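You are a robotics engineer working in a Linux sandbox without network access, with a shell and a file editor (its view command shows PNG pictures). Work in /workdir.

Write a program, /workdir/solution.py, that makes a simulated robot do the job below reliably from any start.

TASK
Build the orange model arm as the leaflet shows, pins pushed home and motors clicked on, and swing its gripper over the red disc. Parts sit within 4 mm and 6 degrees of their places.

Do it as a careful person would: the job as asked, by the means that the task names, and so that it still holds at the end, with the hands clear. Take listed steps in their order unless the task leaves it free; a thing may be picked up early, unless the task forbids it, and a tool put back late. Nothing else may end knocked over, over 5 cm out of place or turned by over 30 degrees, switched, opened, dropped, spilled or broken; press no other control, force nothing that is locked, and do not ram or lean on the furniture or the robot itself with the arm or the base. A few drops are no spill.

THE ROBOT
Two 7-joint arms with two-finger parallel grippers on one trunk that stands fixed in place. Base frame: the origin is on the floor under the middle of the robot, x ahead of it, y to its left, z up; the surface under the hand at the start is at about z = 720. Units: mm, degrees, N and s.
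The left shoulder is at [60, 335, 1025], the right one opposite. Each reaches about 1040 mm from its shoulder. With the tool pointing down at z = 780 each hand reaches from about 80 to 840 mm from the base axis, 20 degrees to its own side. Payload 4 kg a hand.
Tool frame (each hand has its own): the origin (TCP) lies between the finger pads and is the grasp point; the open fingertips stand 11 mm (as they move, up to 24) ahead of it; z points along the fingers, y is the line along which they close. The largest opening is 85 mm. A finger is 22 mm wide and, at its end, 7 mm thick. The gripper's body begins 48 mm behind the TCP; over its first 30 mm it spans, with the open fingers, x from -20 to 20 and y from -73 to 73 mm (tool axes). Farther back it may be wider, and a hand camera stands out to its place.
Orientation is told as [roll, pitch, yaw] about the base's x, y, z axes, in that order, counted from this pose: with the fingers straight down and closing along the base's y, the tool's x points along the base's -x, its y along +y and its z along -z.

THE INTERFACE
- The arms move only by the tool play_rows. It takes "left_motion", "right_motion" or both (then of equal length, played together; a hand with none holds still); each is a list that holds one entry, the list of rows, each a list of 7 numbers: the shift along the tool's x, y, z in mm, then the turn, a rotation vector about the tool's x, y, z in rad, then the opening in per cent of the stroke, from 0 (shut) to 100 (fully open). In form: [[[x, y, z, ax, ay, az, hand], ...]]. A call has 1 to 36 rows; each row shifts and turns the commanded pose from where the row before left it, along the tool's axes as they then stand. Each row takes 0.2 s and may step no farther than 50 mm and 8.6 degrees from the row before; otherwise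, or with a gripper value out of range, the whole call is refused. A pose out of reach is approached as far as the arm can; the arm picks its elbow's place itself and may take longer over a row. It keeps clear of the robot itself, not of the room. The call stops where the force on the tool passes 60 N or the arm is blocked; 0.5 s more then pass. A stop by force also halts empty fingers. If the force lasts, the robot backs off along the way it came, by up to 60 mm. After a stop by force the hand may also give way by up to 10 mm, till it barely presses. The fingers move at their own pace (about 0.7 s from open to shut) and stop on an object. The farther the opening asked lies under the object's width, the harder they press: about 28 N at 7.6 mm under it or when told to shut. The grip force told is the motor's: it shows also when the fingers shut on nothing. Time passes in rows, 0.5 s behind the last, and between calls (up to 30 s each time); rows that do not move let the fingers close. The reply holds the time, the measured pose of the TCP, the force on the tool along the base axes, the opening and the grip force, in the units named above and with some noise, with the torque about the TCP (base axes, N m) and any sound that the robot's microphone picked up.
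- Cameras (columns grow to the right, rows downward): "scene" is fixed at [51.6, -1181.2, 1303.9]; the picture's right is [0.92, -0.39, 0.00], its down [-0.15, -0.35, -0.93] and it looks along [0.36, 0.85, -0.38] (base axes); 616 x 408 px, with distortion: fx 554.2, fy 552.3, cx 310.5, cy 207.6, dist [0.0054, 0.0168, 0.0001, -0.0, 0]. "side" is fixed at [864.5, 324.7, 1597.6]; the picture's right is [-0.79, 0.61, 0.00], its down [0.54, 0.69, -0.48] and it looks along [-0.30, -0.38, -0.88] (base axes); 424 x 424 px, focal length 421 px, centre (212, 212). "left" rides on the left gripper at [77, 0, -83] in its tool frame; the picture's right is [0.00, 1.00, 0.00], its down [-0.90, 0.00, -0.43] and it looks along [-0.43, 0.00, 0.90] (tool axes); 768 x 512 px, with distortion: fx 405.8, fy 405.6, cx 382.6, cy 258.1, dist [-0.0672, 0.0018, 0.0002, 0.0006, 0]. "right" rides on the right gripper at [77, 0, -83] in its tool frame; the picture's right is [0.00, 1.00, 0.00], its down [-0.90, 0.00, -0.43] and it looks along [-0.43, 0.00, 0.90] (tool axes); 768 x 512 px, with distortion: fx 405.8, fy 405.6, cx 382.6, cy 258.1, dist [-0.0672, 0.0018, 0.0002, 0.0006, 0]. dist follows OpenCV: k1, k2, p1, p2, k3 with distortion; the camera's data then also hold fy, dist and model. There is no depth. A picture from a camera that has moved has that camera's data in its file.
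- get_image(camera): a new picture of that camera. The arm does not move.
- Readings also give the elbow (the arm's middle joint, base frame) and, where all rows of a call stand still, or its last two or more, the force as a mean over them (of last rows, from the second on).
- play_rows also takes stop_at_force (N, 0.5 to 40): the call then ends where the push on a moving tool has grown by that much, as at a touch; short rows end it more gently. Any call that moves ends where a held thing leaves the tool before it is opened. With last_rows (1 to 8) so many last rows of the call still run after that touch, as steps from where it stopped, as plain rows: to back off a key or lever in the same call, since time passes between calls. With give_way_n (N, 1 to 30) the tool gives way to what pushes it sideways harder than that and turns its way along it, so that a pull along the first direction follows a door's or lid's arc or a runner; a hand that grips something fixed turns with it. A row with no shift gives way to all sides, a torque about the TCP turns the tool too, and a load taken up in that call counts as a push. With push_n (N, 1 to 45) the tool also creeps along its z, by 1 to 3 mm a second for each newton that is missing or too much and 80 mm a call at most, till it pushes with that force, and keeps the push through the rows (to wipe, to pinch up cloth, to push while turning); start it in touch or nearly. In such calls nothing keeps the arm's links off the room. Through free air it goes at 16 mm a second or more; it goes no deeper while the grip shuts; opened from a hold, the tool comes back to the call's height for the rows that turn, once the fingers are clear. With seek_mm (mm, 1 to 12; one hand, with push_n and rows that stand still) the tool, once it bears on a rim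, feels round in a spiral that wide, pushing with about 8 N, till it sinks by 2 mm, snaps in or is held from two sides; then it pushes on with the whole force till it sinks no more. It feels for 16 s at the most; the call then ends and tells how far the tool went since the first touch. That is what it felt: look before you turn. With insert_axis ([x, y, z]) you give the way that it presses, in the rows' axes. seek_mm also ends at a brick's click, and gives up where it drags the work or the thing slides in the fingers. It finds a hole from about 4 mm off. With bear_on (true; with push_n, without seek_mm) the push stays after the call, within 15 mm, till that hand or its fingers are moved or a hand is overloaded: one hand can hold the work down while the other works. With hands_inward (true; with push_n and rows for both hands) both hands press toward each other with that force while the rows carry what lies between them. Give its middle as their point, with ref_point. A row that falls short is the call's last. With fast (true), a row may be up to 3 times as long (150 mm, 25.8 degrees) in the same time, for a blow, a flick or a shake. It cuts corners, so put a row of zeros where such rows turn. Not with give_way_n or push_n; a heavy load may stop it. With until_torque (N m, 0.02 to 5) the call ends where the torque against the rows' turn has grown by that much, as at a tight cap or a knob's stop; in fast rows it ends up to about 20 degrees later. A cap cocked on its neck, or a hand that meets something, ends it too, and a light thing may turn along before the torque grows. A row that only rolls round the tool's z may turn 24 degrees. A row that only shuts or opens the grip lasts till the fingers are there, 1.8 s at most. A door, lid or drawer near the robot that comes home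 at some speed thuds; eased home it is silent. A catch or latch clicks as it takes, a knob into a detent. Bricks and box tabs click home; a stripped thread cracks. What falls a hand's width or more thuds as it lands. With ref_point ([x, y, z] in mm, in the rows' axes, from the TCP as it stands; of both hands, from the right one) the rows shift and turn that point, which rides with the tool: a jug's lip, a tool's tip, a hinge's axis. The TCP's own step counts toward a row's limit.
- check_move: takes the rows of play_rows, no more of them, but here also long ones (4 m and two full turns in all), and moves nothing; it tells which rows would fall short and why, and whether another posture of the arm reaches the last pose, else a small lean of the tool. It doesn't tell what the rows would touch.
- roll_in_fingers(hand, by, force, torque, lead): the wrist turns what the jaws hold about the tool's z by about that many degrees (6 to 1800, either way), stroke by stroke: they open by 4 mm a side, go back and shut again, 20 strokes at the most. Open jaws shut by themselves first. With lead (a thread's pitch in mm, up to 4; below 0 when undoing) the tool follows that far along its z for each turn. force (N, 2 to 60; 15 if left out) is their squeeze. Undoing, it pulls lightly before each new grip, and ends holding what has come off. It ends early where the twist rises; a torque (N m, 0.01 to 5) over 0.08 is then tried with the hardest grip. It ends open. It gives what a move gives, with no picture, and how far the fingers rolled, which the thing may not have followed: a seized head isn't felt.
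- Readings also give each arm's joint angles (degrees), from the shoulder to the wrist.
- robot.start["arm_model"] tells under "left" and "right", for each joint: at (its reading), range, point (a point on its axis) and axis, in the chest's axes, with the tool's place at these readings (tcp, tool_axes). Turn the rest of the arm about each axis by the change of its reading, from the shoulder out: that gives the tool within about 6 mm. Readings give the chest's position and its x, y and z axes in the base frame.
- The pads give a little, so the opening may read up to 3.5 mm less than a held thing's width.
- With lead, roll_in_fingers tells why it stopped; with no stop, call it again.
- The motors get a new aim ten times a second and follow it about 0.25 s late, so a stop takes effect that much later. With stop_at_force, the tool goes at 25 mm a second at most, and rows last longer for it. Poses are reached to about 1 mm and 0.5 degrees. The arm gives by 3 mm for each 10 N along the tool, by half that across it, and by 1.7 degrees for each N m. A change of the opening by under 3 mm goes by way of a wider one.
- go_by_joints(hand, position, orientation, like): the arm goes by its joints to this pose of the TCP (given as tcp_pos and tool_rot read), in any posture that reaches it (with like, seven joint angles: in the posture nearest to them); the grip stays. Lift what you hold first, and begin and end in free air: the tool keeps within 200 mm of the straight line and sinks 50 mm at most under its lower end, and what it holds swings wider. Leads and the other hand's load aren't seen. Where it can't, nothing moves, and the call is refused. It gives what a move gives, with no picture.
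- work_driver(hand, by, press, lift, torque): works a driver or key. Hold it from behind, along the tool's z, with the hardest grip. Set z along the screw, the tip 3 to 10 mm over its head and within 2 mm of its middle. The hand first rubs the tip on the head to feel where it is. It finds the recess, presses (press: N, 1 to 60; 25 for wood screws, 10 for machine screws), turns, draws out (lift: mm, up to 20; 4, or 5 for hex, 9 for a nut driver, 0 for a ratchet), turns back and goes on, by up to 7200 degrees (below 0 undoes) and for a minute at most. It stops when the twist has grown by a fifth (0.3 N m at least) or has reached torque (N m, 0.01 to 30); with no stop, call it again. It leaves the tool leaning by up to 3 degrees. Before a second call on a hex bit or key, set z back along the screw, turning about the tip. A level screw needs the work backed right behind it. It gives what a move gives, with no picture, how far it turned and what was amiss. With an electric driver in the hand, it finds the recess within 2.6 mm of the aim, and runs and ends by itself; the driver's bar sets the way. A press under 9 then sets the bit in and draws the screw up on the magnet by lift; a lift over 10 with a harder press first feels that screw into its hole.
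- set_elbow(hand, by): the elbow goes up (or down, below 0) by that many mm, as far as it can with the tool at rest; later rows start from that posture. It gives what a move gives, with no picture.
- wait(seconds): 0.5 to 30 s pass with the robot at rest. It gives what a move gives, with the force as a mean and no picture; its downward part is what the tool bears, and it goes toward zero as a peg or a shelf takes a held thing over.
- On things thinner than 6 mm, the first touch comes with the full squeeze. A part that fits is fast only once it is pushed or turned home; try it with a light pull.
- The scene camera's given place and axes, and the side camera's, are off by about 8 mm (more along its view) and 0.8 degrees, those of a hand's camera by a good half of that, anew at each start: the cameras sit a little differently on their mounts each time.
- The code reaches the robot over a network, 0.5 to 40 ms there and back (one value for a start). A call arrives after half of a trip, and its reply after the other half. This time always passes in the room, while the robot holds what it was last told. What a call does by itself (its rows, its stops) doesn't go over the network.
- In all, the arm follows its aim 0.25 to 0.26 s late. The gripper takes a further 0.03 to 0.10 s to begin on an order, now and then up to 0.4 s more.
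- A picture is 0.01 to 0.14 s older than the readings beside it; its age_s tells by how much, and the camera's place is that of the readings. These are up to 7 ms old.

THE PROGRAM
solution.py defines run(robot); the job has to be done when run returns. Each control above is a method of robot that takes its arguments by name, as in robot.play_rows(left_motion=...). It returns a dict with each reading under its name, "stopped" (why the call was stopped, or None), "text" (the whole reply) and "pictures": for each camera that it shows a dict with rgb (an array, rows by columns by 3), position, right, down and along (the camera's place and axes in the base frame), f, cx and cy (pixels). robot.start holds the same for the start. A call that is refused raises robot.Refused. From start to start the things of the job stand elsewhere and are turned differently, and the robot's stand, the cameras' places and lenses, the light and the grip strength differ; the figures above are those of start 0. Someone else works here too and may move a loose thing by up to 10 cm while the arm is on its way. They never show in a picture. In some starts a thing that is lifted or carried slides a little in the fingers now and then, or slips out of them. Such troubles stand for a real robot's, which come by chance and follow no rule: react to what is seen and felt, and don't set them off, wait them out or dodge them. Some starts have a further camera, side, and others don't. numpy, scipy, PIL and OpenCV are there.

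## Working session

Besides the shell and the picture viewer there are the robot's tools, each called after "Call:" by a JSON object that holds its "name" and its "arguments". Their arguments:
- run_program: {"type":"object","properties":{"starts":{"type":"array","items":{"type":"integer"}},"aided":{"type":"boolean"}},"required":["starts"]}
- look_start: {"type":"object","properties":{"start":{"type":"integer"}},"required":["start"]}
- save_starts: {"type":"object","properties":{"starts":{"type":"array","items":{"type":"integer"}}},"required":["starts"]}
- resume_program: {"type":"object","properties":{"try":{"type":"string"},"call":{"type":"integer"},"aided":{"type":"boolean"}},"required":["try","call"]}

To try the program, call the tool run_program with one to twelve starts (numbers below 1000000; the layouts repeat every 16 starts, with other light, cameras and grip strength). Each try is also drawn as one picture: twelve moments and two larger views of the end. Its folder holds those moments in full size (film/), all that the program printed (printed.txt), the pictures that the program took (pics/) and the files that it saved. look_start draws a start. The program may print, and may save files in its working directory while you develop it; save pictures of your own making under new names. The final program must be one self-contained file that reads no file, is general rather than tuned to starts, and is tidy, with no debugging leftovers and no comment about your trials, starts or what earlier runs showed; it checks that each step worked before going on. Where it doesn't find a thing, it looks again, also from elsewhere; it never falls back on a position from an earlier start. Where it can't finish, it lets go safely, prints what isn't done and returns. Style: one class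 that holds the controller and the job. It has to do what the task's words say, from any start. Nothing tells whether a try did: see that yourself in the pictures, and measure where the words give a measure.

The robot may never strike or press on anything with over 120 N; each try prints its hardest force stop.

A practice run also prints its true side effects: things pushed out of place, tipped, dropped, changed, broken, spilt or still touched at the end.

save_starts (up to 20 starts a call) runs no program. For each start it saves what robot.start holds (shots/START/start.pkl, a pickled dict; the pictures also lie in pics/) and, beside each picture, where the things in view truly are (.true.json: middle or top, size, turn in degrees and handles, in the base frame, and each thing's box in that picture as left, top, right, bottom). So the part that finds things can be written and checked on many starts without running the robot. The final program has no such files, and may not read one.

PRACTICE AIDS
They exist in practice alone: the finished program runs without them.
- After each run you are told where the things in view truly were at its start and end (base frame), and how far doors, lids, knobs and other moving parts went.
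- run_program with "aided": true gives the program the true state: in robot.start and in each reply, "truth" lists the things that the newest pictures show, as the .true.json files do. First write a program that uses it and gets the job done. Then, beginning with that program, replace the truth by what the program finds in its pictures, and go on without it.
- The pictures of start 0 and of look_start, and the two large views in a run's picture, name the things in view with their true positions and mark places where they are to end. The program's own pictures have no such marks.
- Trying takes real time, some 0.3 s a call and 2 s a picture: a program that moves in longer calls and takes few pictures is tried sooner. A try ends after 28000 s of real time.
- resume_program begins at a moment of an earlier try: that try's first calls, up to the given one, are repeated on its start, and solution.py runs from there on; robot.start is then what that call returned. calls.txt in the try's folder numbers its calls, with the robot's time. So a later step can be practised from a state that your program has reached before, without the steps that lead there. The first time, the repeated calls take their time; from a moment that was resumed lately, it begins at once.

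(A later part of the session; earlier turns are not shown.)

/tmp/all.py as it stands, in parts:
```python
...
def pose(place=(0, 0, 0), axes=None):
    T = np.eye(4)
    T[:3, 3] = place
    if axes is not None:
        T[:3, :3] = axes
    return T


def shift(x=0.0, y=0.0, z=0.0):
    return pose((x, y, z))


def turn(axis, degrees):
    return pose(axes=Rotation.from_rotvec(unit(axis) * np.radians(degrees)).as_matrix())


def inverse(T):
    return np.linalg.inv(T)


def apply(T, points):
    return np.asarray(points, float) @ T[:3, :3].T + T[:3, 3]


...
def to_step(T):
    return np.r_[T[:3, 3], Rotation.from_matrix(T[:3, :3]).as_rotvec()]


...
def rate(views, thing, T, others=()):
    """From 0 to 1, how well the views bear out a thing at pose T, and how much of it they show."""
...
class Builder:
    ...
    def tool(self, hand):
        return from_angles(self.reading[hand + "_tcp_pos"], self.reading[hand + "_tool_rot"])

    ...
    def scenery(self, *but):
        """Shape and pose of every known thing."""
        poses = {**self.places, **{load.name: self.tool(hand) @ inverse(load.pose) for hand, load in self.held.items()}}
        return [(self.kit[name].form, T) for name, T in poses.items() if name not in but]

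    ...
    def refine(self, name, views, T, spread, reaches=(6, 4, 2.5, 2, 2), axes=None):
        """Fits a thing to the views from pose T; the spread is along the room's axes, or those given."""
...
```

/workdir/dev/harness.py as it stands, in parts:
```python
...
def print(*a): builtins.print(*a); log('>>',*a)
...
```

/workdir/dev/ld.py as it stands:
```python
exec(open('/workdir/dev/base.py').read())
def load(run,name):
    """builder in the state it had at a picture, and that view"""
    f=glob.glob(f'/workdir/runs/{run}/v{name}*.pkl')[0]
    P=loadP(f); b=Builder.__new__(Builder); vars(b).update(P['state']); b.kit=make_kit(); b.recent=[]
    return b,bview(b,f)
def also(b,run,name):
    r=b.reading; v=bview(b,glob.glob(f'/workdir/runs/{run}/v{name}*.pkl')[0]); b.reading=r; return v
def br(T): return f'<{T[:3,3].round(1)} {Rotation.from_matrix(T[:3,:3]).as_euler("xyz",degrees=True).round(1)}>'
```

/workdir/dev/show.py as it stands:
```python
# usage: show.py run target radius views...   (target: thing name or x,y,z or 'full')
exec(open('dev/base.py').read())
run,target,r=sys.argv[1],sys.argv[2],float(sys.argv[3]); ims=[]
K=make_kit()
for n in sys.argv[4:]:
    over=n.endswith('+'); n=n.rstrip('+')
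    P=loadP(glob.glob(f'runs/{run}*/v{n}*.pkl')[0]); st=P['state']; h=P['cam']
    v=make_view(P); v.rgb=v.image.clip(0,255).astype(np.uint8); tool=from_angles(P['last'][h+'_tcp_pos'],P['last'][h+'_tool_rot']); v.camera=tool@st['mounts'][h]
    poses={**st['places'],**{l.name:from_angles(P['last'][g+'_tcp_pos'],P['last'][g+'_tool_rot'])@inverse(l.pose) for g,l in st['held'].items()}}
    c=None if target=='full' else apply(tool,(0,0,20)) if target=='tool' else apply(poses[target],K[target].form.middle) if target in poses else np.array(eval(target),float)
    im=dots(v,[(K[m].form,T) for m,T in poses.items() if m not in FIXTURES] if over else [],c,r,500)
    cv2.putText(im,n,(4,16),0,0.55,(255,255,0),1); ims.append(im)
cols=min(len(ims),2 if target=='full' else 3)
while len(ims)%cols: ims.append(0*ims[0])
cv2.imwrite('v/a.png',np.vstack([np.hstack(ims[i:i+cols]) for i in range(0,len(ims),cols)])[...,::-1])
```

View /workdir/v/a.png

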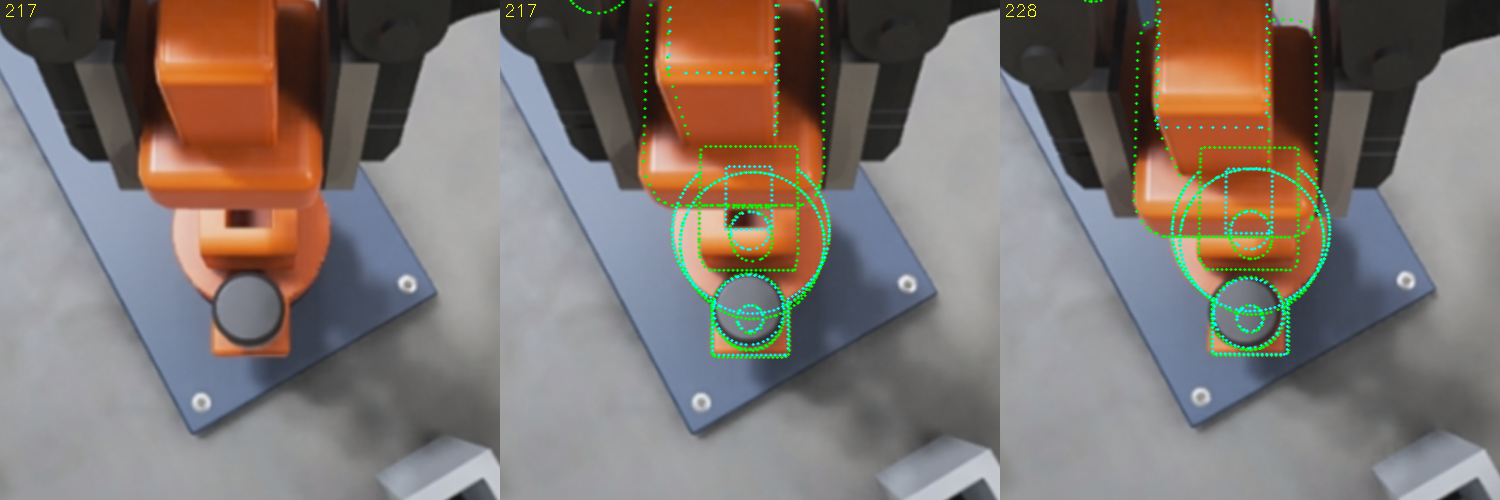

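```bash
cd /workdir && python3 - <<'E'
exec(open('dev/ld.py').read())
b,v=load('014_start10','217'); l=b.held['right']; tool=b.tool('right'); T=tool@inverse(l.pose)
print('prior',rate([v],b.kit['lower arm'],T,b.scenery('lower arm')))
res=[]
for dx in (-4,-2,0,2,4):
  for dz in (-4,0,4):
    for a in (-8,-4,0,4,8):
        P=tool@shift(dx,0,dz+20)@turn(Y,a)@shift(z=-20)@inverse(l.pose)
        r=b.refine('lower arm',[v],P,(2,.3,2,1,2,1),(3,2,2),tool); d=to_step(l.pose@inverse(l.pose)); 
        tip=[apply(inverse(tool),apply(Q,(-7,0,63.5))) for Q in (T,r.pose)]
        res.append((round(r.score,2),(tip[1]-tip[0]).round(1).tolist(),(to_step(inverse(tool)@r.pose@l.pose)*[1,1,1,57.3,57.3,57.3]).round(1).tolist()))
for r in sorted(res)[::-1][:24:2]: print(r)
print(br(l.pose))
E
ls runs/014_start15/v3[89]* runs/014_start15/v4[0-3]*; python3 dev/show.py 014_start15 forearm 120 392+ 401+ 406+ 421+ 421 437+
```

```text
prior (np.float64(0.3639404396275109), np.float64(0.9545454545454546))
(np.float64(0.75), [-5.2, -0.5, -7.0], [3.3, 0.1, -3.3, 0.3, -5.4, 0.2])
(np.float64(0.74), [-6.0, -0.8, -9.0], [4.1, 0.0, -4.4, 0.5, -6.4, 0.1])
(np.float64(0.68), [-2.6, -0.3, -0.8], [0.8, 0.1, 0.6, 0.1, -2.1, 0.3])
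(np.float64(0.65), [-0.2, -1.5, -5.4], [3.2, 0.1, -4.0, 0.7, -2.1, 0.5])
(np.float64(0.65), [-9.8, -0.2, -4.9], [1.8, 0.1, 0.4, 0.2, -7.3, 0.1])
(np.float64(0.64), [-9.6, -0.5, -11.0], [4.6, 0.1, -4.2, 0.3, -9.0, 0.2])
(np.float64(0.63), [-1.0, -0.6, 3.1], [-0.9, -0.0, 3.2, 0.3, -0.1, 0.1])
(np.float64(0.62), [0.5, -0.2, 0.2], [0.6, 0.1, 0.2, 0.1, -0.1, 0.2])
(np.float64(0.62), [-1.8, -0.7, -6.2], [0.1, 0.1, -5.4, 0.3, -1.2, 0.6])
(np.float64(0.6), [3.0, -1.5, -4.4], [3.1, -0.0, -4.3, 0.8, -0.1, 0.3])
(np.float64(0.59), [-8.7, -1.2, -9.6], [0.9, 0.0, -5.4, 0.5, -6.0, 0.5])
(np.float64(0.57), [-5.7, -0.9, -7.4], [0.2, 0.1, -4.9, 0.4, -3.6, 0.5])
<[  3.4   0.  -35.7] [ 0. 15.  0.]>
runs/014_start15/v382r.pkl
runs/014_start15/v392r.pkl
runs/014_start15/v401r.pkl
runs/014_start15/v406r.pkl
runs/014_start15/v410r.pkl
runs/014_start15/v421r.pkl
runs/014_start15/v430r.pkl
runs/014_start15/v434r.pkl
runs/014_start15/v437r.pkl
```

View /workdir/v/a.png

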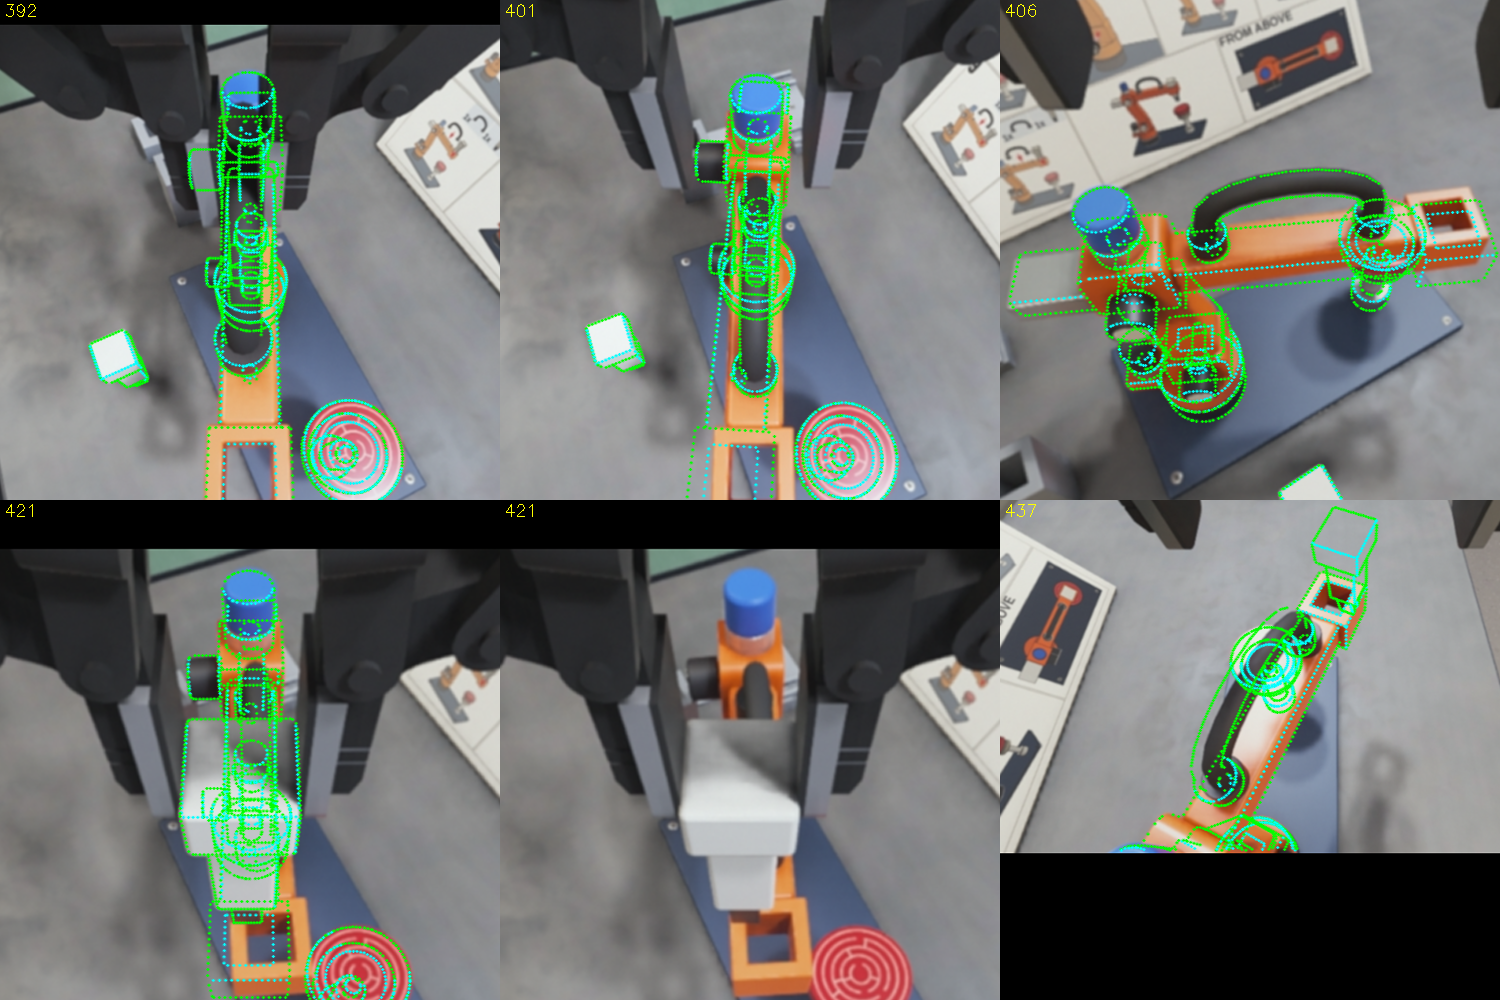

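```bash
cd /workdir && ls src dev && wc -l src/*.py && cat src/a_*.py src/b_*.py
```

```text
dev:
base.py
cal.pkl
cam.py
dims.json
dry.py
fitlib.py
found0.pkl
harness.py
items.pkl
items2.pkl
last.sh
ld.py
lg.py
lib0.py
lib1.py
lib2.py
mk.sh
models.py
mont.py
mosaic.py
poses.pkl
show.py
sub.py
t1.py
t10.py
t11.py
t12.py
t13.py
t14.py
t15.py
t16.py
t17.py
t18.py
t19.py
t2.py
t20.py
t21.py
t3.py
t4.py
t5.py
t6.py
t7.py
t8.py
t9.py
x1.py
x2.py
x3.py
x4.py

src:
a_geometry.py
b_arm.py
c_vision.py
d_parts.py
e_kit.py
f_search.py
g_builder.py
h_seeing.py
i_planning.py
j_handling.py
k_job.py
  249 src/a_geometry.py
   67 src/b_arm.py
  138 src/c_vision.py
  118 src/d_parts.py
  112 src/e_kit.py
  193 src/f_search.py
  249 src/g_builder.py
  225 src/h_seeing.py
  161 src/i_planning.py
  311 src/j_handling.py
   69 src/k_job.py
 1892 total
import functools
import itertools
from types import SimpleNamespace

import cv2
import numpy as np
from scipy.spatial import ConvexHull, cKDTree
from scipy.spatial.transform import Rotation

X, Y, Z = np.eye(3)


# ---------------------------------------------------------------- rigid poses (4 x 4, mm)

def unit(v):
    v = np.asarray(v, float)
    return v / np.maximum(np.linalg.norm(v, axis=-1, keepdims=True), 1e-12)


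def pose(place=(0, 0, 0), axes=None):
    T = np.eye(4)
    T[:3, 3] = place
    if axes is not None:
        T[:3, :3] = axes
    return T


def shift(x=0.0, y=0.0, z=0.0):
    return pose((x, y, z))


def turn(axis, degrees):
    return pose(axes=Rotation.from_rotvec(unit(axis) * np.radians(degrees)).as_matrix())


def inverse(T):
    return np.linalg.inv(T)


def apply(T, points):
    return np.asarray(points, float) @ T[:3, :3].T + T[:3, 3]


def from_step(step):
    """The pose of a shift (mm) and a rotation vector (rad)."""
    return pose(step[:3], Rotation.from_rotvec(step[3:6]).as_matrix())


def to_step(T):
    return np.r_[T[:3, 3], Rotation.from_matrix(T[:3, :3]).as_rotvec()]


def apart(A, B):
    """Distance (mm) and angle (degrees) between two poses."""
    step = to_step(inverse(A) @ B)
    return np.linalg.norm(step[:3]), np.degrees(np.linalg.norm(step[3:]))


def angle(a, b):
    return np.degrees(np.arccos(np.clip(np.sum(unit(a) * unit(b), -1), -1, 1)))


def aligned(a, b):
    """The least rotation that takes direction a to direction b."""
    axis = np.cross(a, b)
    if np.linalg.norm(axis) < 1e-9:
        axis = np.cross(a, X if abs(unit(a)[0]) < 0.9 else Y)
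    return turn(axis, angle(a, b))


def heading(v):
    return np.degrees(np.arctan2(v[1], v[0]))


# ---------------------------------------------------------------- shapes made of convex solids

def extent(points):
    middle = (points.min(0) + points.max(0)) / 2
    return dict(points=points, middle=middle, reach=points.max(0) - middle,
                radius=np.linalg.norm(points - middle, axis=1).max())


def solid(points, paint, creased=True):
    """A convex solid: its face planes and its edges with the normals on either side."""
    points = np.asarray(points, float)
    hull = ConvexHull(points)
    normals = hull.equations[:, :3]
    face, corner = np.nonzero(hull.neighbors > np.arange(len(normals))[:, None])
    other = hull.neighbors[face, corner]
    bend = np.sum(normals[face] * normals[other], 1)
    keep = (bend < 0.99999) & (creased | (bend > 0.5))
    face, corner, other, bend = face[keep], corner[keep], other[keep], bend[keep]
    ends = [points[hull.simplices[face, (corner + k) % 3]] for k in (1, 2)]
    crease = np.select([bend < 0.5, bend < 0.75], [1.0, 0.25]) * creased
    planes = hull.equations[np.unique(hull.equations.round(4), axis=0, return_index=True)[1]]
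    return SimpleNamespace(planes=planes, faces=points[hull.simplices], paint=paint, crease=crease,
                           edges=np.stack(ends + [normals[face], normals[other]], 1), **extent(points[hull.vertices]))


def block(xs, ys, zs, paint, bevel=0.0):
    corners = np.array(list(itertools.product(xs, ys, zs)), float)
    if bevel:
        out = np.sign(corners - corners.mean(0))
        ball = unit([v for v in itertools.product((0, 1), repeat=3) if any(v)])
        corners = (corners[:, None] + bevel * out[:, None] * (ball - 1)).reshape(-1, 3)
    return solid(corners, paint)


def circle(radius, z=0.0, at=(0, 0)):
    a = np.linspace(0, 2 * np.pi, 32 if radius > 13 else 20 if radius > 4.5 else 12, endpoint=False)
    radius = radius * 2 / (1 + np.cos(a[1] / 2))
    return np.c_[at[0] + radius * np.cos(a), at[1] + radius * np.sin(a), np.full(len(a), float(z))]


def drum(radius, zs, paint, top=0.0, foot=0.0, at=(0, 0)):
    """An upright cylinder whose upper and lower rims may be rounded."""
    rim = circle(radius)
    rings = []
    for z, bevel, way in ((zs[0], foot, 1), (zs[1], top, -1)):
        for a in np.radians([0, 45, 90] if bevel else [0]):
            rings.append(rim * (1 - bevel * (1 - np.cos(a)) / radius) + (*at, z + way * bevel * (1 - np.sin(a))))
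    return solid(np.vstack(rings), paint)


def slab(profile, ys, paint):
    """A profile in x and z, drawn out along y."""
    return solid([(x, y, z) for x, z in profile for y in ys], paint)


def arched(xs, zs, top, foot=0.0):
    """A rectangular profile with rounded upper and lower corners."""
    return [(x - sx * r * (1 - np.cos(a)), z - sz * r * (1 - np.sin(a)))
            for x, sx in zip(xs, (-1, 1)) for z, sz, r in zip(zs, (-1, 1), (foot, top))
            for a in np.linspace(0, np.pi / 2, 5 if r else 1)]


def mark(loop, normal):
    """A closed line on a face: the rim of a hole, a screw head, a change of colour."""
    loop = np.asarray(loop, float)
    normals = np.tile(normal, (len(loop), 1))
    return np.stack([loop, np.roll(loop, -1, 0), normals, normals], 1)


def window(xs, ys, z, way=1):
    return mark([(xs[0], ys[0], z), (xs[1], ys[0], z), (xs[1], ys[1], z), (xs[0], ys[1], z)], way * Z)


def bore(radius, x, z, half_width):
    """Both rims of a hole along y."""
    return np.vstack([mark(circle(radius, y, (x, z))[:, [0, 2, 1]], np.sign(y) * Y)
                      for y in (-half_width, half_width)])


def shape(solids, marks=()):
    edges = [s.edges for s in solids] + list(marks)
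    owner = np.concatenate([np.full(len(e), k if k < len(solids) else -1) for k, e in enumerate(edges)])
    crease = np.concatenate([s.crease for s in solids] + [np.ones(len(m)) for m in marks])
    return SimpleNamespace(solids=solids, edges=np.vstack(edges), owner=owner, crease=crease,
                           **extent(np.vstack([s.points for s in solids])))


def hidden(form, points, eye, owner=None, margin=-0.1):
    """Which points the shape, grown by the margin, hides from the eye."""
    covered = np.zeros(len(points), bool)
    lengths = np.linalg.norm(eye - points, axis=1)
    rays = (points - eye) / lengths[:, None]

    def passes(body):
        offset = body.middle - eye
        along = rays @ offset
        nearest = np.minimum(np.maximum(along, 0), lengths)
        return offset @ offset - nearest * (2 * along - nearest) < (body.radius + 2 * abs(margin)) ** 2

    for k, s in enumerate(form.solids if passes(form).any() else ()):
        near = ~covered & passes(s)
        if owner is not None:
            near &= owner != k
        if near.any():
            slope = s.planes[:, :3] @ rays[near].T + 1e-9
            t = (margin - s.planes @ np.r_[eye, 1])[:, None] / slope
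            enter = np.maximum(np.where(slope < 0, t, 0).max(0), 0)
            covered[near] = enter < np.minimum(np.where(slope > 0, t, np.inf).min(0), lengths[near])
    return covered


def outline(form, eye, spacing):
    """Evenly spaced points on the edges of a shape that are seen from the eye."""
    a, b, n1, n2 = form.edges.transpose(1, 0, 2)
    sight = eye - (a + b) / 2
    front1, front2 = np.sum(n1 * sight, 1) > 0, np.sum(n2 * sight, 1) > 0
    rim = front1 != front2
    sight = unit(sight)
    grazing = np.clip(np.minimum(np.sum(n1 * sight, 1), np.sum(n2 * sight, 1)) * 5 - 0.5, 0, 1)
    weight = np.where(rim, 1.0, form.crease * grazing)
    seen = np.nonzero(weight > 0)[0]
    lengths = np.linalg.norm(np.cross(b[seen] - a[seen], sight[seen]), axis=1) + 1e-9
    ends = np.cumsum(lengths)
    stations = np.arange(spacing / 2, ends[-1], spacing)
    k = np.searchsorted(ends, stations)
    edge = seen[k]
    points = b[edge] + ((ends[k] - stations) / lengths[k])[:, None] * (a[edge] - b[edge])
    shown = ~hidden(form, points, eye, form.owner[edge])
    edge = edge[shown]
    return SimpleNamespace(points=points[shown], along=unit(b[edge] - a[edge]), outward=n1[edge] + n2[edge],
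                           rim=rim[edge], weight=weight[edge], owner=form.owner[edge])


def skin(form, spacing):
    """Points spread over the surface of a shape, with the paint at each."""
    spots, paints = [], []
    for s in form.solids:
        points = [s.points]
        for corners in s.faces:
            sides = np.linalg.norm(np.roll(corners, 1, 0) - np.roll(corners, 2, 0), axis=1)
            apex, left, right = np.roll(corners, -sides.argmin(), 0)
            base = np.linspace(left, right, int(1.5 * sides.min() / spacing) + 2)
            points.append(np.linspace(apex, base, int(1.5 * sides.max() / spacing) + 2).reshape(-1, 3))
        points = np.vstack(points)
        spots.append(points[np.unique(np.round(points / spacing) @ (1, 1e3, 1e6), return_index=True)[1]])
        paints += [s.paint] * len(spots[-1])
    return np.vstack(spots), np.array(paints)


def gap(form, T, points, limit):
    """The least distance, up to the limit, from a shape at pose T to any of the points."""
    def around(body, columns):
        near = abs(columns - body.middle[:, None]) < body.reach[:, None] + max(limit, 0)
        return columns[:, near[0] & near[1] & near[2]]

    columns = around(form, T[:3, :3].T @ points.T - (T[:3, 3] @ T[:3, :3])[:, None])
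    for s in form.solids if columns.size else ():
        near = around(s, columns)
        if near.size:
            limit = min(limit, (s.planes[:, :3] @ near + s.planes[:, 3:]).max(0).min())
    return limit


def least_gap(form, T, clouds, limit):
    """The same, to several clouds of points."""
    beyond = abs(apply(inverse(T), [cloud.middle for cloud in clouds] or np.zeros((0, 3))) - form.middle) - form.reach
    for cloud, away in zip(clouds, np.linalg.norm(np.maximum(beyond, 0), axis=1)):
        if away < cloud.radius + limit:
            limit = gap(form, T, cloud.points, limit)
    return limit


def placed(body, T):
    """The points on a body at pose T, with a ball around them."""
    return SimpleNamespace(points=apply(T, body.cloud), middle=apply(T, body.form.middle), radius=body.form.radius)


# ---------------------------------------------------------------- the robot's arms

DOWN = np.diag([-1.0, 1.0, -1.0])
SIDE = {"left": 1, "right": -1}
CAMERA = pose((77, 0, -83), np.array([Y, unit((-0.903, 0, -0.43)), unit((-0.43, 0, 0.903))]).T)
SWIVELS = np.radians(np.arange(-30, 101, 10))
USUAL = 5


def from_angles(place, angles):
    return pose(place, Rotation.from_euler("xyz", angles, degrees=True).as_matrix() @ DOWN)


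def to_angles(T):
    return Rotation.from_matrix(T[:3, :3] @ DOWN).as_euler("xyz", degrees=True)


def measure_arm(start, hand):
    """Shoulder, link lengths and joint ranges of an arm."""
    model = start["arm_model"][hand]
    point = np.array(model["point"])
    return SimpleNamespace(side=SIDE[hand], limits=np.array(model["range"]),
                           shoulder=np.array(start["chest position"]) + point[1] @ np.array(start["chest axes"]),
                           upper=np.linalg.norm(point[3] - point[1]), fore=np.linalg.norm(point[5] - point[3]),
                           hand=np.linalg.norm(model["tcp"] - point[5]))


def postures(arm, poses):
    """For each tool pose and each swivel of the elbow: joint angles, elbow, and degrees left to the nearest limit."""
    poses = np.reshape(poses, (-1, 1, 4, 4))
    mirror = np.array([1, arm.side, 1])
    tool_x, tool_z = poses[..., :3, 0] * mirror, poses[..., :3, 2] * mirror
    wrist = (poses[..., :3, 3] - arm.shoulder) * mirror - arm.hand * tool_z
    span = np.linalg.norm(wrist, axis=-1, keepdims=True)
    ahead = wrist / span
    out = unit(np.cross(Z, ahead))
    along = np.minimum((span ** 2 + arm.upper ** 2 - arm.fore ** 2) / (2 * span), arm.upper - 1e-3)
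    elbow = along * ahead + np.sqrt(np.maximum(arm.upper ** 2 - along ** 2, 0)) * (
        np.cos(SWIVELS)[:, None] * np.cross(ahead, out) + np.sin(SWIVELS)[:, None] * out)
    link, across, angles = Z, Y, []
    for following in (unit(elbow), unit(wrist - elbow), tool_z):
        hinge = unit(np.cross(link, following))
        angles.append(np.arctan2(np.sum(np.cross(across, hinge) * link, -1), np.sum(across * hinge, -1)))
        angles.append(np.arccos(np.clip(np.sum(link * following, -1), -1, 1)))
        link, across = following, hinge
    hinge = np.cross(tool_x, tool_z)
    angles.append(np.arctan2(np.sum(np.cross(across, hinge) * link, -1), np.sum(across * hinge, -1)))
    joints = np.degrees(np.stack(angles, -1)) * (-1, 1, 1, 1, 1, 1, 1)
    room = np.minimum(joints - arm.limits[:, 0], arm.limits[:, 1] - joints).min(-1)
    room = np.minimum(room, (arm.upper + arm.fore - 6 - span[..., 0]) / 2)
    room = np.minimum(room, np.minimum(joints[..., 5], joints[..., 1] + 8) - 6)
    return SimpleNamespace(joints=joints, elbow=elbow * mirror + arm.shoulder, room=room)


def between(A, B, count, long_way=False):
    """Poses from A (left out) to B: the tool's axis tips the short way while the tool rolls about it."""
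    tip = to_step(aligned(A[:3, 2], B[:3, 2]))
    roll = to_step(inverse(from_step(tip) @ pose(axes=A[:3, :3])) @ pose(axes=B[:3, :3]))[5]
    roll -= 2 * np.pi * np.sign(roll) * long_way
    parts = np.arange(1, count + 1)[:, None] / count
    poses = np.tile(np.eye(4), (count, 1, 1))
    poses[:, :3, :3] = (Rotation.from_rotvec(parts * tip[3:]).as_matrix() @ A[:3, :3]
                        @ Rotation.from_rotvec(parts * roll * Z).as_matrix())
    poses[:, :3, 3] = A[:3, 3] + parts * (B[:3, 3] - A[:3, 3])
    return poses
```

```bash
cd /workdir && cat src/c_*.py src/e_*.py
```

```text
# ---------------------------------------------------------------- pictures

def told_pose(picture):
    axes = np.array([picture["right"], picture["down"], picture["along"]], float).T
    return pose(picture["position"], Rotation.from_matrix(axes).as_matrix())


def make_view(picture):
    """A picture freed of its lens distortion and balanced so that the grey bench looks grey."""
    focal, centre = np.array([picture["f"], picture.get("fy", picture["f"])]), np.array([picture["cx"], picture["cy"]])
    lens = np.array([[focal[0], 0, centre[0]], [0, focal[1], centre[1]], [0, 0, 1]], float)
    image = cv2.GaussianBlur(np.asarray(picture["rgb"], np.float32), (0, 0), 0.6)
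    maps = cv2.initUndistortRectifyMap(lens, np.array(picture.get("dist", np.zeros(5)), float), None, lens,
                                       image.shape[1::-1], cv2.CV_32FC1)
    image = cv2.remap(image, *maps, cv2.INTER_CUBIC, borderMode=cv2.BORDER_REPLICATE).clip(1, None)
    some = image[::4, ::4].reshape(-1, 3)
    tint = some / some.mean(1, keepdims=True)
    grey = (np.ptp(tint, axis=1) < 0.25) & (some.min(1) > 60) & (some.max(1) < 245) & (tint[:, 1] < 1.06)
    if grey.mean() > 0.1:
        image /= np.median(tint[grey], 0)
    return SimpleNamespace(image=image, focal=focal, centre=centre, screens=[], levels={},
                           light=float(np.median(some[grey if grey.mean() > 0.1 else ...].mean(1))))


def pixels(view, points):
    """Where points given in the camera's axes fall in the picture."""
    return points[..., :2] / np.maximum(points[..., 2:], 1.0) * view.focal + view.centre


def inside(view, uv, border=3):
    height, width = view.image.shape[:2]
    return np.all((uv >= border) & (uv <= (width - 1 - border, height - 1 - border)), -1)


def sample(image, uv):
    flat = np.asarray(uv, np.float32).reshape(-1, 2)
    count = len(flat)
    flat = np.pad(flat, ((0, 256 - count % 256), (0, 0))).reshape(-1, 256, 2)
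    values = cv2.remap(image, flat, None, cv2.INTER_LINEAR, borderMode=cv2.BORDER_REPLICATE)
    return values.reshape(-1, *image.shape[2:])[:count].reshape(uv.shape[:-1] + image.shape[2:])


def covered(view, points, others):
    """Which points the hands or other things hide from the camera."""
    result = np.zeros(len(points), bool)
    for form, T, margin in view.screens + [(form, T, -0.6) for form, T in others] if len(points) else ():
        back = inverse(T)
        result |= hidden(form, apply(back, points), apply(back, view.camera[:3, 3]), margin=margin)
    return result


def best_views(views, points, count=4):
    """The few views that show the points best."""
    def merit(view):
        local = apply(inverse(view.camera), points)
        shown = inside(view, pixels(view, local))
        shown[shown] = ~covered(view, points[shown], ())
        return shown.mean() ** 2 / max(np.linalg.norm(local.mean(0)), 250)

    return sorted(views, key=merit)[-count:] if len(views) > count else views


def trace(view, form, T, others=(), spacing=4.0):
    """The visible edge points of a shape at pose T, with their pixels and outward normals in the picture."""
    C = inverse(view.camera) @ T
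    eye = inverse(C)[:3, 3]
    distance = np.linalg.norm(eye - form.middle)
    line = outline(form, eye, max(spacing * distance / view.focal[0], form.radius / 50))
    uv = pixels(view, apply(C, line.points))
    keep = inside(view, uv) & (apply(C, line.points)[:, 2] > 20)
    keep[keep] = ~covered(view, apply(T, line.points[keep]), others)
    line = SimpleNamespace(**{name: value[keep] for name, value in vars(line).items()})
    line.uv, line.local, line.C, line.zoom = uv[keep], apply(C, line.points), C, max(1, 250 / distance)
    along = unit(pixels(view, apply(C, line.points + 0.2 * line.along)) - line.uv)
    normal = np.c_[-along[:, 1], along[:, 0]]
    outward = np.sum((pixels(view, apply(C, line.points + 0.2 * line.outward)) - line.uv) * normal, 1)
    line.normal = normal * np.where(outward < 0, -1, 1)[:, None]
    return line


def find_edges(view, line, reach):
    """For each edge point, the offset (pixels) and strength of the likeliest edge across it."""
    reach = round(2 * reach * line.zoom) / 2
    offsets = np.arange(-reach - 1.5, reach + 1.6, 0.5)
    along = line.normal[:, ::-1] * (1, -1)
    across = line.uv[:, None] + offsets[:, None] * line.normal[:, None]
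    profile = sum(sample(view.image, across + k * along[:, None]) for k in (-1.2, 0, 1.2)) / 3
    slope = np.sqrt(np.mean((profile[:, 2:] - profile[:, :-2]) ** 2, 2))
    before, here, after = slope[:, :-2], slope[:, 1:-1], slope[:, 2:]
    offsets = offsets[2:-2]
    merit = ((here >= before) & (here > after)) * here / (here + 12) * np.exp(-0.7 * (offsets / reach) ** 2)
    rows, best = np.arange(len(merit)), merit.argmax(1)
    before, here, after = before[rows, best], here[rows, best], after[rows, best]
    found = merit[rows, best] > 0
    fine = np.clip(0.25 * (after - before) / np.maximum(2 * here - before - after, 1e-6), -0.5, 0.5)
    return offsets[best] + fine * found, here * found


def edge_equations(view, line, reach):
    """Offsets of the edges, their weights, and their slopes by the shape's pose and by the camera's."""
    offset, strength = find_edges(view, line, reach)
    x, y, z = line.local.T
    nx, ny = (line.normal * view.focal).T
    push = np.c_[nx, ny, -(nx * x + ny * y) / z] / z[:, None] / line.zoom
    own = push @ line.C[:3, :3]
    return SimpleNamespace(offset=offset / line.zoom, weight=line.weight * np.clip((strength - 1.5) / 6, 0, 1),
                           by_shape=np.c_[own, np.cross(line.points, own)],
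                           by_camera=-np.c_[push, np.cross(line.local, push)])


def robust_step(slopes, offset, weight, information, pull, scale):
    """One step of a least-squares fit that ignores stray edges."""
    step = np.zeros(len(information))
    for _ in range(5):
        w = weight / (1 + ((offset - slopes @ step) / scale) ** 2) ** 2 / (0.6 + scale) ** 2
        normal = slopes.T @ (w[:, None] * slopes) + information
        step = np.linalg.solve(normal, slopes.T @ (w * offset) + information @ pull)
    return step


def fit(views, form, T, spread, others=(), reaches=(6, 4, 2.5, 2, 2), frame=np.eye(4)):
    """Draws a shape onto the edges in the views. The spread (mm, degrees) is how sure T is, along the frame's axes."""
    start, to_frame = T @ frame, inverse(frame)
    information = np.diag(1 / np.r_[spread[:3], np.radians(spread[3:])] ** 2)
    carry = np.kron(np.eye(2), frame[:3, :3])
    carry[:3, 3:] = np.cross(frame[:3, 3], frame[:3, :3].T).T
    for reach in reaches:
        rows = [edge_equations(view, line, reach) for view in views
                for line in [trace(view, form, T, others)] if len(line.uv) > 3]
        if not rows:
            break
        slopes, offset, weight = (np.concatenate([getattr(row, name) for row in rows])
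                                  for name in ("by_shape", "offset", "weight"))
        step = robust_step(slopes @ carry, offset, weight, information, to_step(inverse(T @ frame) @ start), reach / 2.5)
        T = T @ frame @ from_step(step) @ to_frame
    return T


# ---------------------------------------------------------------- the kit: how each part rests and is held

PAINTS = dict(orange=0, red=1, blue=2, navy=2, black=3, steel=4, white=4)
SINGLE = np.eye(4)[None]
ROUND = np.array([turn(Z, a) for a in range(0, 360, 15)])


def halves(axis):
    return np.array([np.eye(4), turn(axis, 180)])


def hold(T, width, cost=0.0, spares=(20, 13, 7), square=None):
    """A tool pose in a part's axes: the width there, how poor a hold it is, and how much wider to open for it.

    square: what the pose becomes when a part that is taken with leaning fingers turns square to them.
    """
    return SimpleNamespace(pose=T, width=width, cost=cost, spares=spares, square=T if square is None else square)


def leaning(grips):
    """The grips with the fingers leant to either side, which reaches a little farther."""
    return [hold(grip.pose @ shift(z=12) @ turn(X, lean) @ shift(z=-15), grip.width + 3, grip.cost, (17, 12),
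                 grip.pose @ shift(z=-7)) for grip in grips for lean in (-16, 16)]


def list_grips(form, cloud, pinches, is_round):
    """Every way to hold a part."""
    grips = []
    for spot, closing, width, bites, cost in pinches:
        for roll, degrees in itertools.product((0,) if is_round else (0, 180), range(0, 360, 15)):
            facing = pose(spot) @ aligned(Y, closing) @ turn(Y, degrees) @ turn(Z, roll)
            for bite in bites:
                T = facing @ shift(z=bite - fingertip(width))
                if gap(hand_shape(round(width + 4)), T, cloud, 2) > 1.2:
                    grips.append(hold(T, width, cost + (max(bites) - bite) / 6))
    return grips


def part(form, paint, twins=SINGLE, downs=(-Z,), pinches=(), spacing=2.5):
    """A thing with its main paint and the turns that leave it unchanged.

    downs: the sides on which it can lie, the usual one first.
    pinches: spot, closing axis, width, how far the fingertips may reach past the spot, and how poor a hold that is.
    """
    cloud, paints = skin(form, spacing)
    return SimpleNamespace(form=form, paint=PAINTS[paint], twins=twins, is_round=twins is ROUND, cloud=cloud,
                           paints=np.array([PAINTS[p] for p in paints]), drawn=set(),
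                           templates=[np.zeros((len(SIGHTS), *size), kind) for size, kind in (
                               ((40, 3), np.float32), ((40, 3), np.float32), ((12, 3), np.float32), ((12,), np.int32))],
                           rests=[shift(z=(form.points @ down).max()) @ aligned(down, -Z) for down in unit(downs)],
                           grips=list_grips(form, cloud, pinches, twins is ROUND))


def make_kit():
    slant = (0.96, 0, 0.28)
    motor = [((0, 0, 19), Y, 24, (6, 10, 14), 0), ((0, 0, 11), Y, 24, (6, 9), 1)]
    pin = part(pin_shape(), "black", ROUND, [(0.975, 0, 0.22), X, -Z],
               [((0, 0, -7), Y, 22, (4, 7), 0), ((0, 0, -10.5), Y, 22, (4.5, 7.5), 0), ((0, 0, 23), Y, 8, (3,), 2)])
    return {
        "plate": part(plate_shape(), "navy", spacing=4),
        "stand": part(stand_shape(), "steel"),
        "leaflet": part(leaflet_shape(), "white", spacing=10),
        "forearm": part(forearm_shape(), "orange", SINGLE, [-Z, Y, -Y, (0.05, 0.54, 0.84), (0.05, -0.54, 0.84)], [
            ((0, 0, 20), Y, 32, (8, 14), 0), ((35, 0, 16), Y, 24.4, (6, 10), 0.7), ((80, 0, 16), Y, 24.4, (6, 10), 2),
            ((80, 0, 16), Z, 19.6, (6, 12), 3), ((-40, 0, 9), Y, 28.6, (5,), 3)]),
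        "lower arm": part(lower_arm_shape(), "orange", halves(Y), [-Y, Y, (0.97, 0, 0.23), -Z], [
            ((-7, 0, 30), X, 32.4, (6, 9), 0.5), ((-6, 0, 26), Y, 27.6, (8, 14), 0), ((-7, 0, 52), Y, 13, (8, 12), 1),
            ((-7, 0, 52), X, 20.4, (4, 10), 1.5), ((0, 0, 0), slant, 31.1, (4, 9), 0),
            ((-3, 0, 10), slant, 31.1, (4, 9), 0), ((0, 0, 0), Y, 27.6, (6, 11), 0)]),
        "turret": part(turret_shape(), "orange", SINGLE,
                       [-Z, (0, 0.93, 0.37), (0, -0.93, 0.37), (0.98, 0, 0.22), (-0.7, 0, 0.72), Z], [
            ((4, 0, 42), Y, 32, (7, 13), 0), ((4, 0, 42), X, 38, (7, 13), 0.3), ((0, 0, 14), Y, 58, (5, 9), 1),
            ((0, 0, 14), (1, 1, 0), 58, (5, 9), 1), ((0, 0, 14), (1, -1, 0), 58, (5, 9), 1)]),
        "disc": part(disc_shape(), "red", ROUND, [-Z, Z, X], [((0, 0, 12.5), Y, 58, (5, 8), 0)]),
        "blue motor": part(motor_shape("blue"), "blue", ROUND, [-Z, X, Z], motor),
        "pedestal": part(pedestal_shape(), "black", ROUND, [-Z, X, (0.71, 0, 0.7)],
                         [((0, 0, 13), Y, 58, (5, 9), 0), ((0, 0, 35), Y, 16, (5, 9), 1.5)]),
        "conduit": part(conduit_shape(), "black", halves(Z), [-Z, (0, -0.99, 0.12)], [
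            ((0, 0, 40.6), Y, 10.8, (7, 13), 0), ((39, 0, 7), Y, 17.6, (4,), 2.5), ((0, 0, 40.6), Z, 10.8, (2.5,), 3)]),
        "shoulder pin": pin,
        "elbow pin": pin,
        "black motor": part(motor_shape("black"), "black", ROUND, [-Z, X, Z], motor),
        "gripper": part(gripper_shape(), "white", halves(Z), [-Z, (0, -1, -0.1), (-1, 0, -0.1), Z], [
            ((0, 0, 72), X, 28, (4, 6.5), 0), ((0, 0, 72), Y, 26, (4, 6.5), 0), ((0, 0, 76), X, 28, (4, 6.5), 0.7),
            ((0, 0, 76), Y, 26, (4, 6.5), 0.7), ((0, 0, 42), X, 20, (5, 9), 1), ((0, 0, 42), Y, 18, (5, 9), 1)]),
        "cradle": part(cradle_shape(), "steel", ROUND, [-Z, Z, X], [((0, 0, 11), Y, 45.6, (4, 7), 0)]),
        "post": part(post_shape(), "steel", ROUND, [-Z, (0.99, 0, 0.14)], [
            ((0, 0, 45), Y, 18, (6, 12), 0), ((0, 0, 30), Y, 18, (6, 10), 0.5), ((0, 0, 8), Y, 30, (4, 9), 2)])}


def step(name, parent, seat, depth, way=-Z, force=6, clicks=False, proud=0.0):
    """A step of the leaflet: the part's seat on its parent, how deep it goes and which way (in its own axes)."""
    return SimpleNamespace(name=name, parent=parent, seat=seat, depth=depth, way=way, force=force, clicks=clicks, proud=proud)


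STEPS = [step("pedestal", "plate", shift(z=10), 20),
         step("post", "plate", shift(145, 0, 10), 14),
         step("turret", "pedestal", shift(z=23.8), 22.5),
         step("cradle", "post", shift(z=60), 9),
         step("black motor", "turret", shift(-33, 0, 24), 6, clicks=True),
         step("disc", "cradle", shift(z=13.1), 6.6),
         step("lower arm", "turret", shift(-3, 0, 93.6), 26),
         step("shoulder pin", "turret", shift(4, -16, 43) @ turn(X, -90), 24.4, Z, force=4, proud=7),
         step("forearm", "lower arm", shift(-7, 0, 37.6), 26),
         step("blue motor", "forearm", shift(z=36), 8.5, clicks=True),
         step("elbow pin", "forearm", shift(0, -15.9, 13.3) @ turn(X, -90), 24.4, Z, force=4, proud=7),
         step("conduit", "forearm", shift(79, 0, 25.6), 7.4, force=3),
         step("gripper", "forearm", shift(155.1, 0, -37), 63, force=3)]
STEP = {each.name: each for each in STEPS}
RACK = [shift(x, 98, 15.8) @ turn(X, -65) for x in (15, 85)]
```

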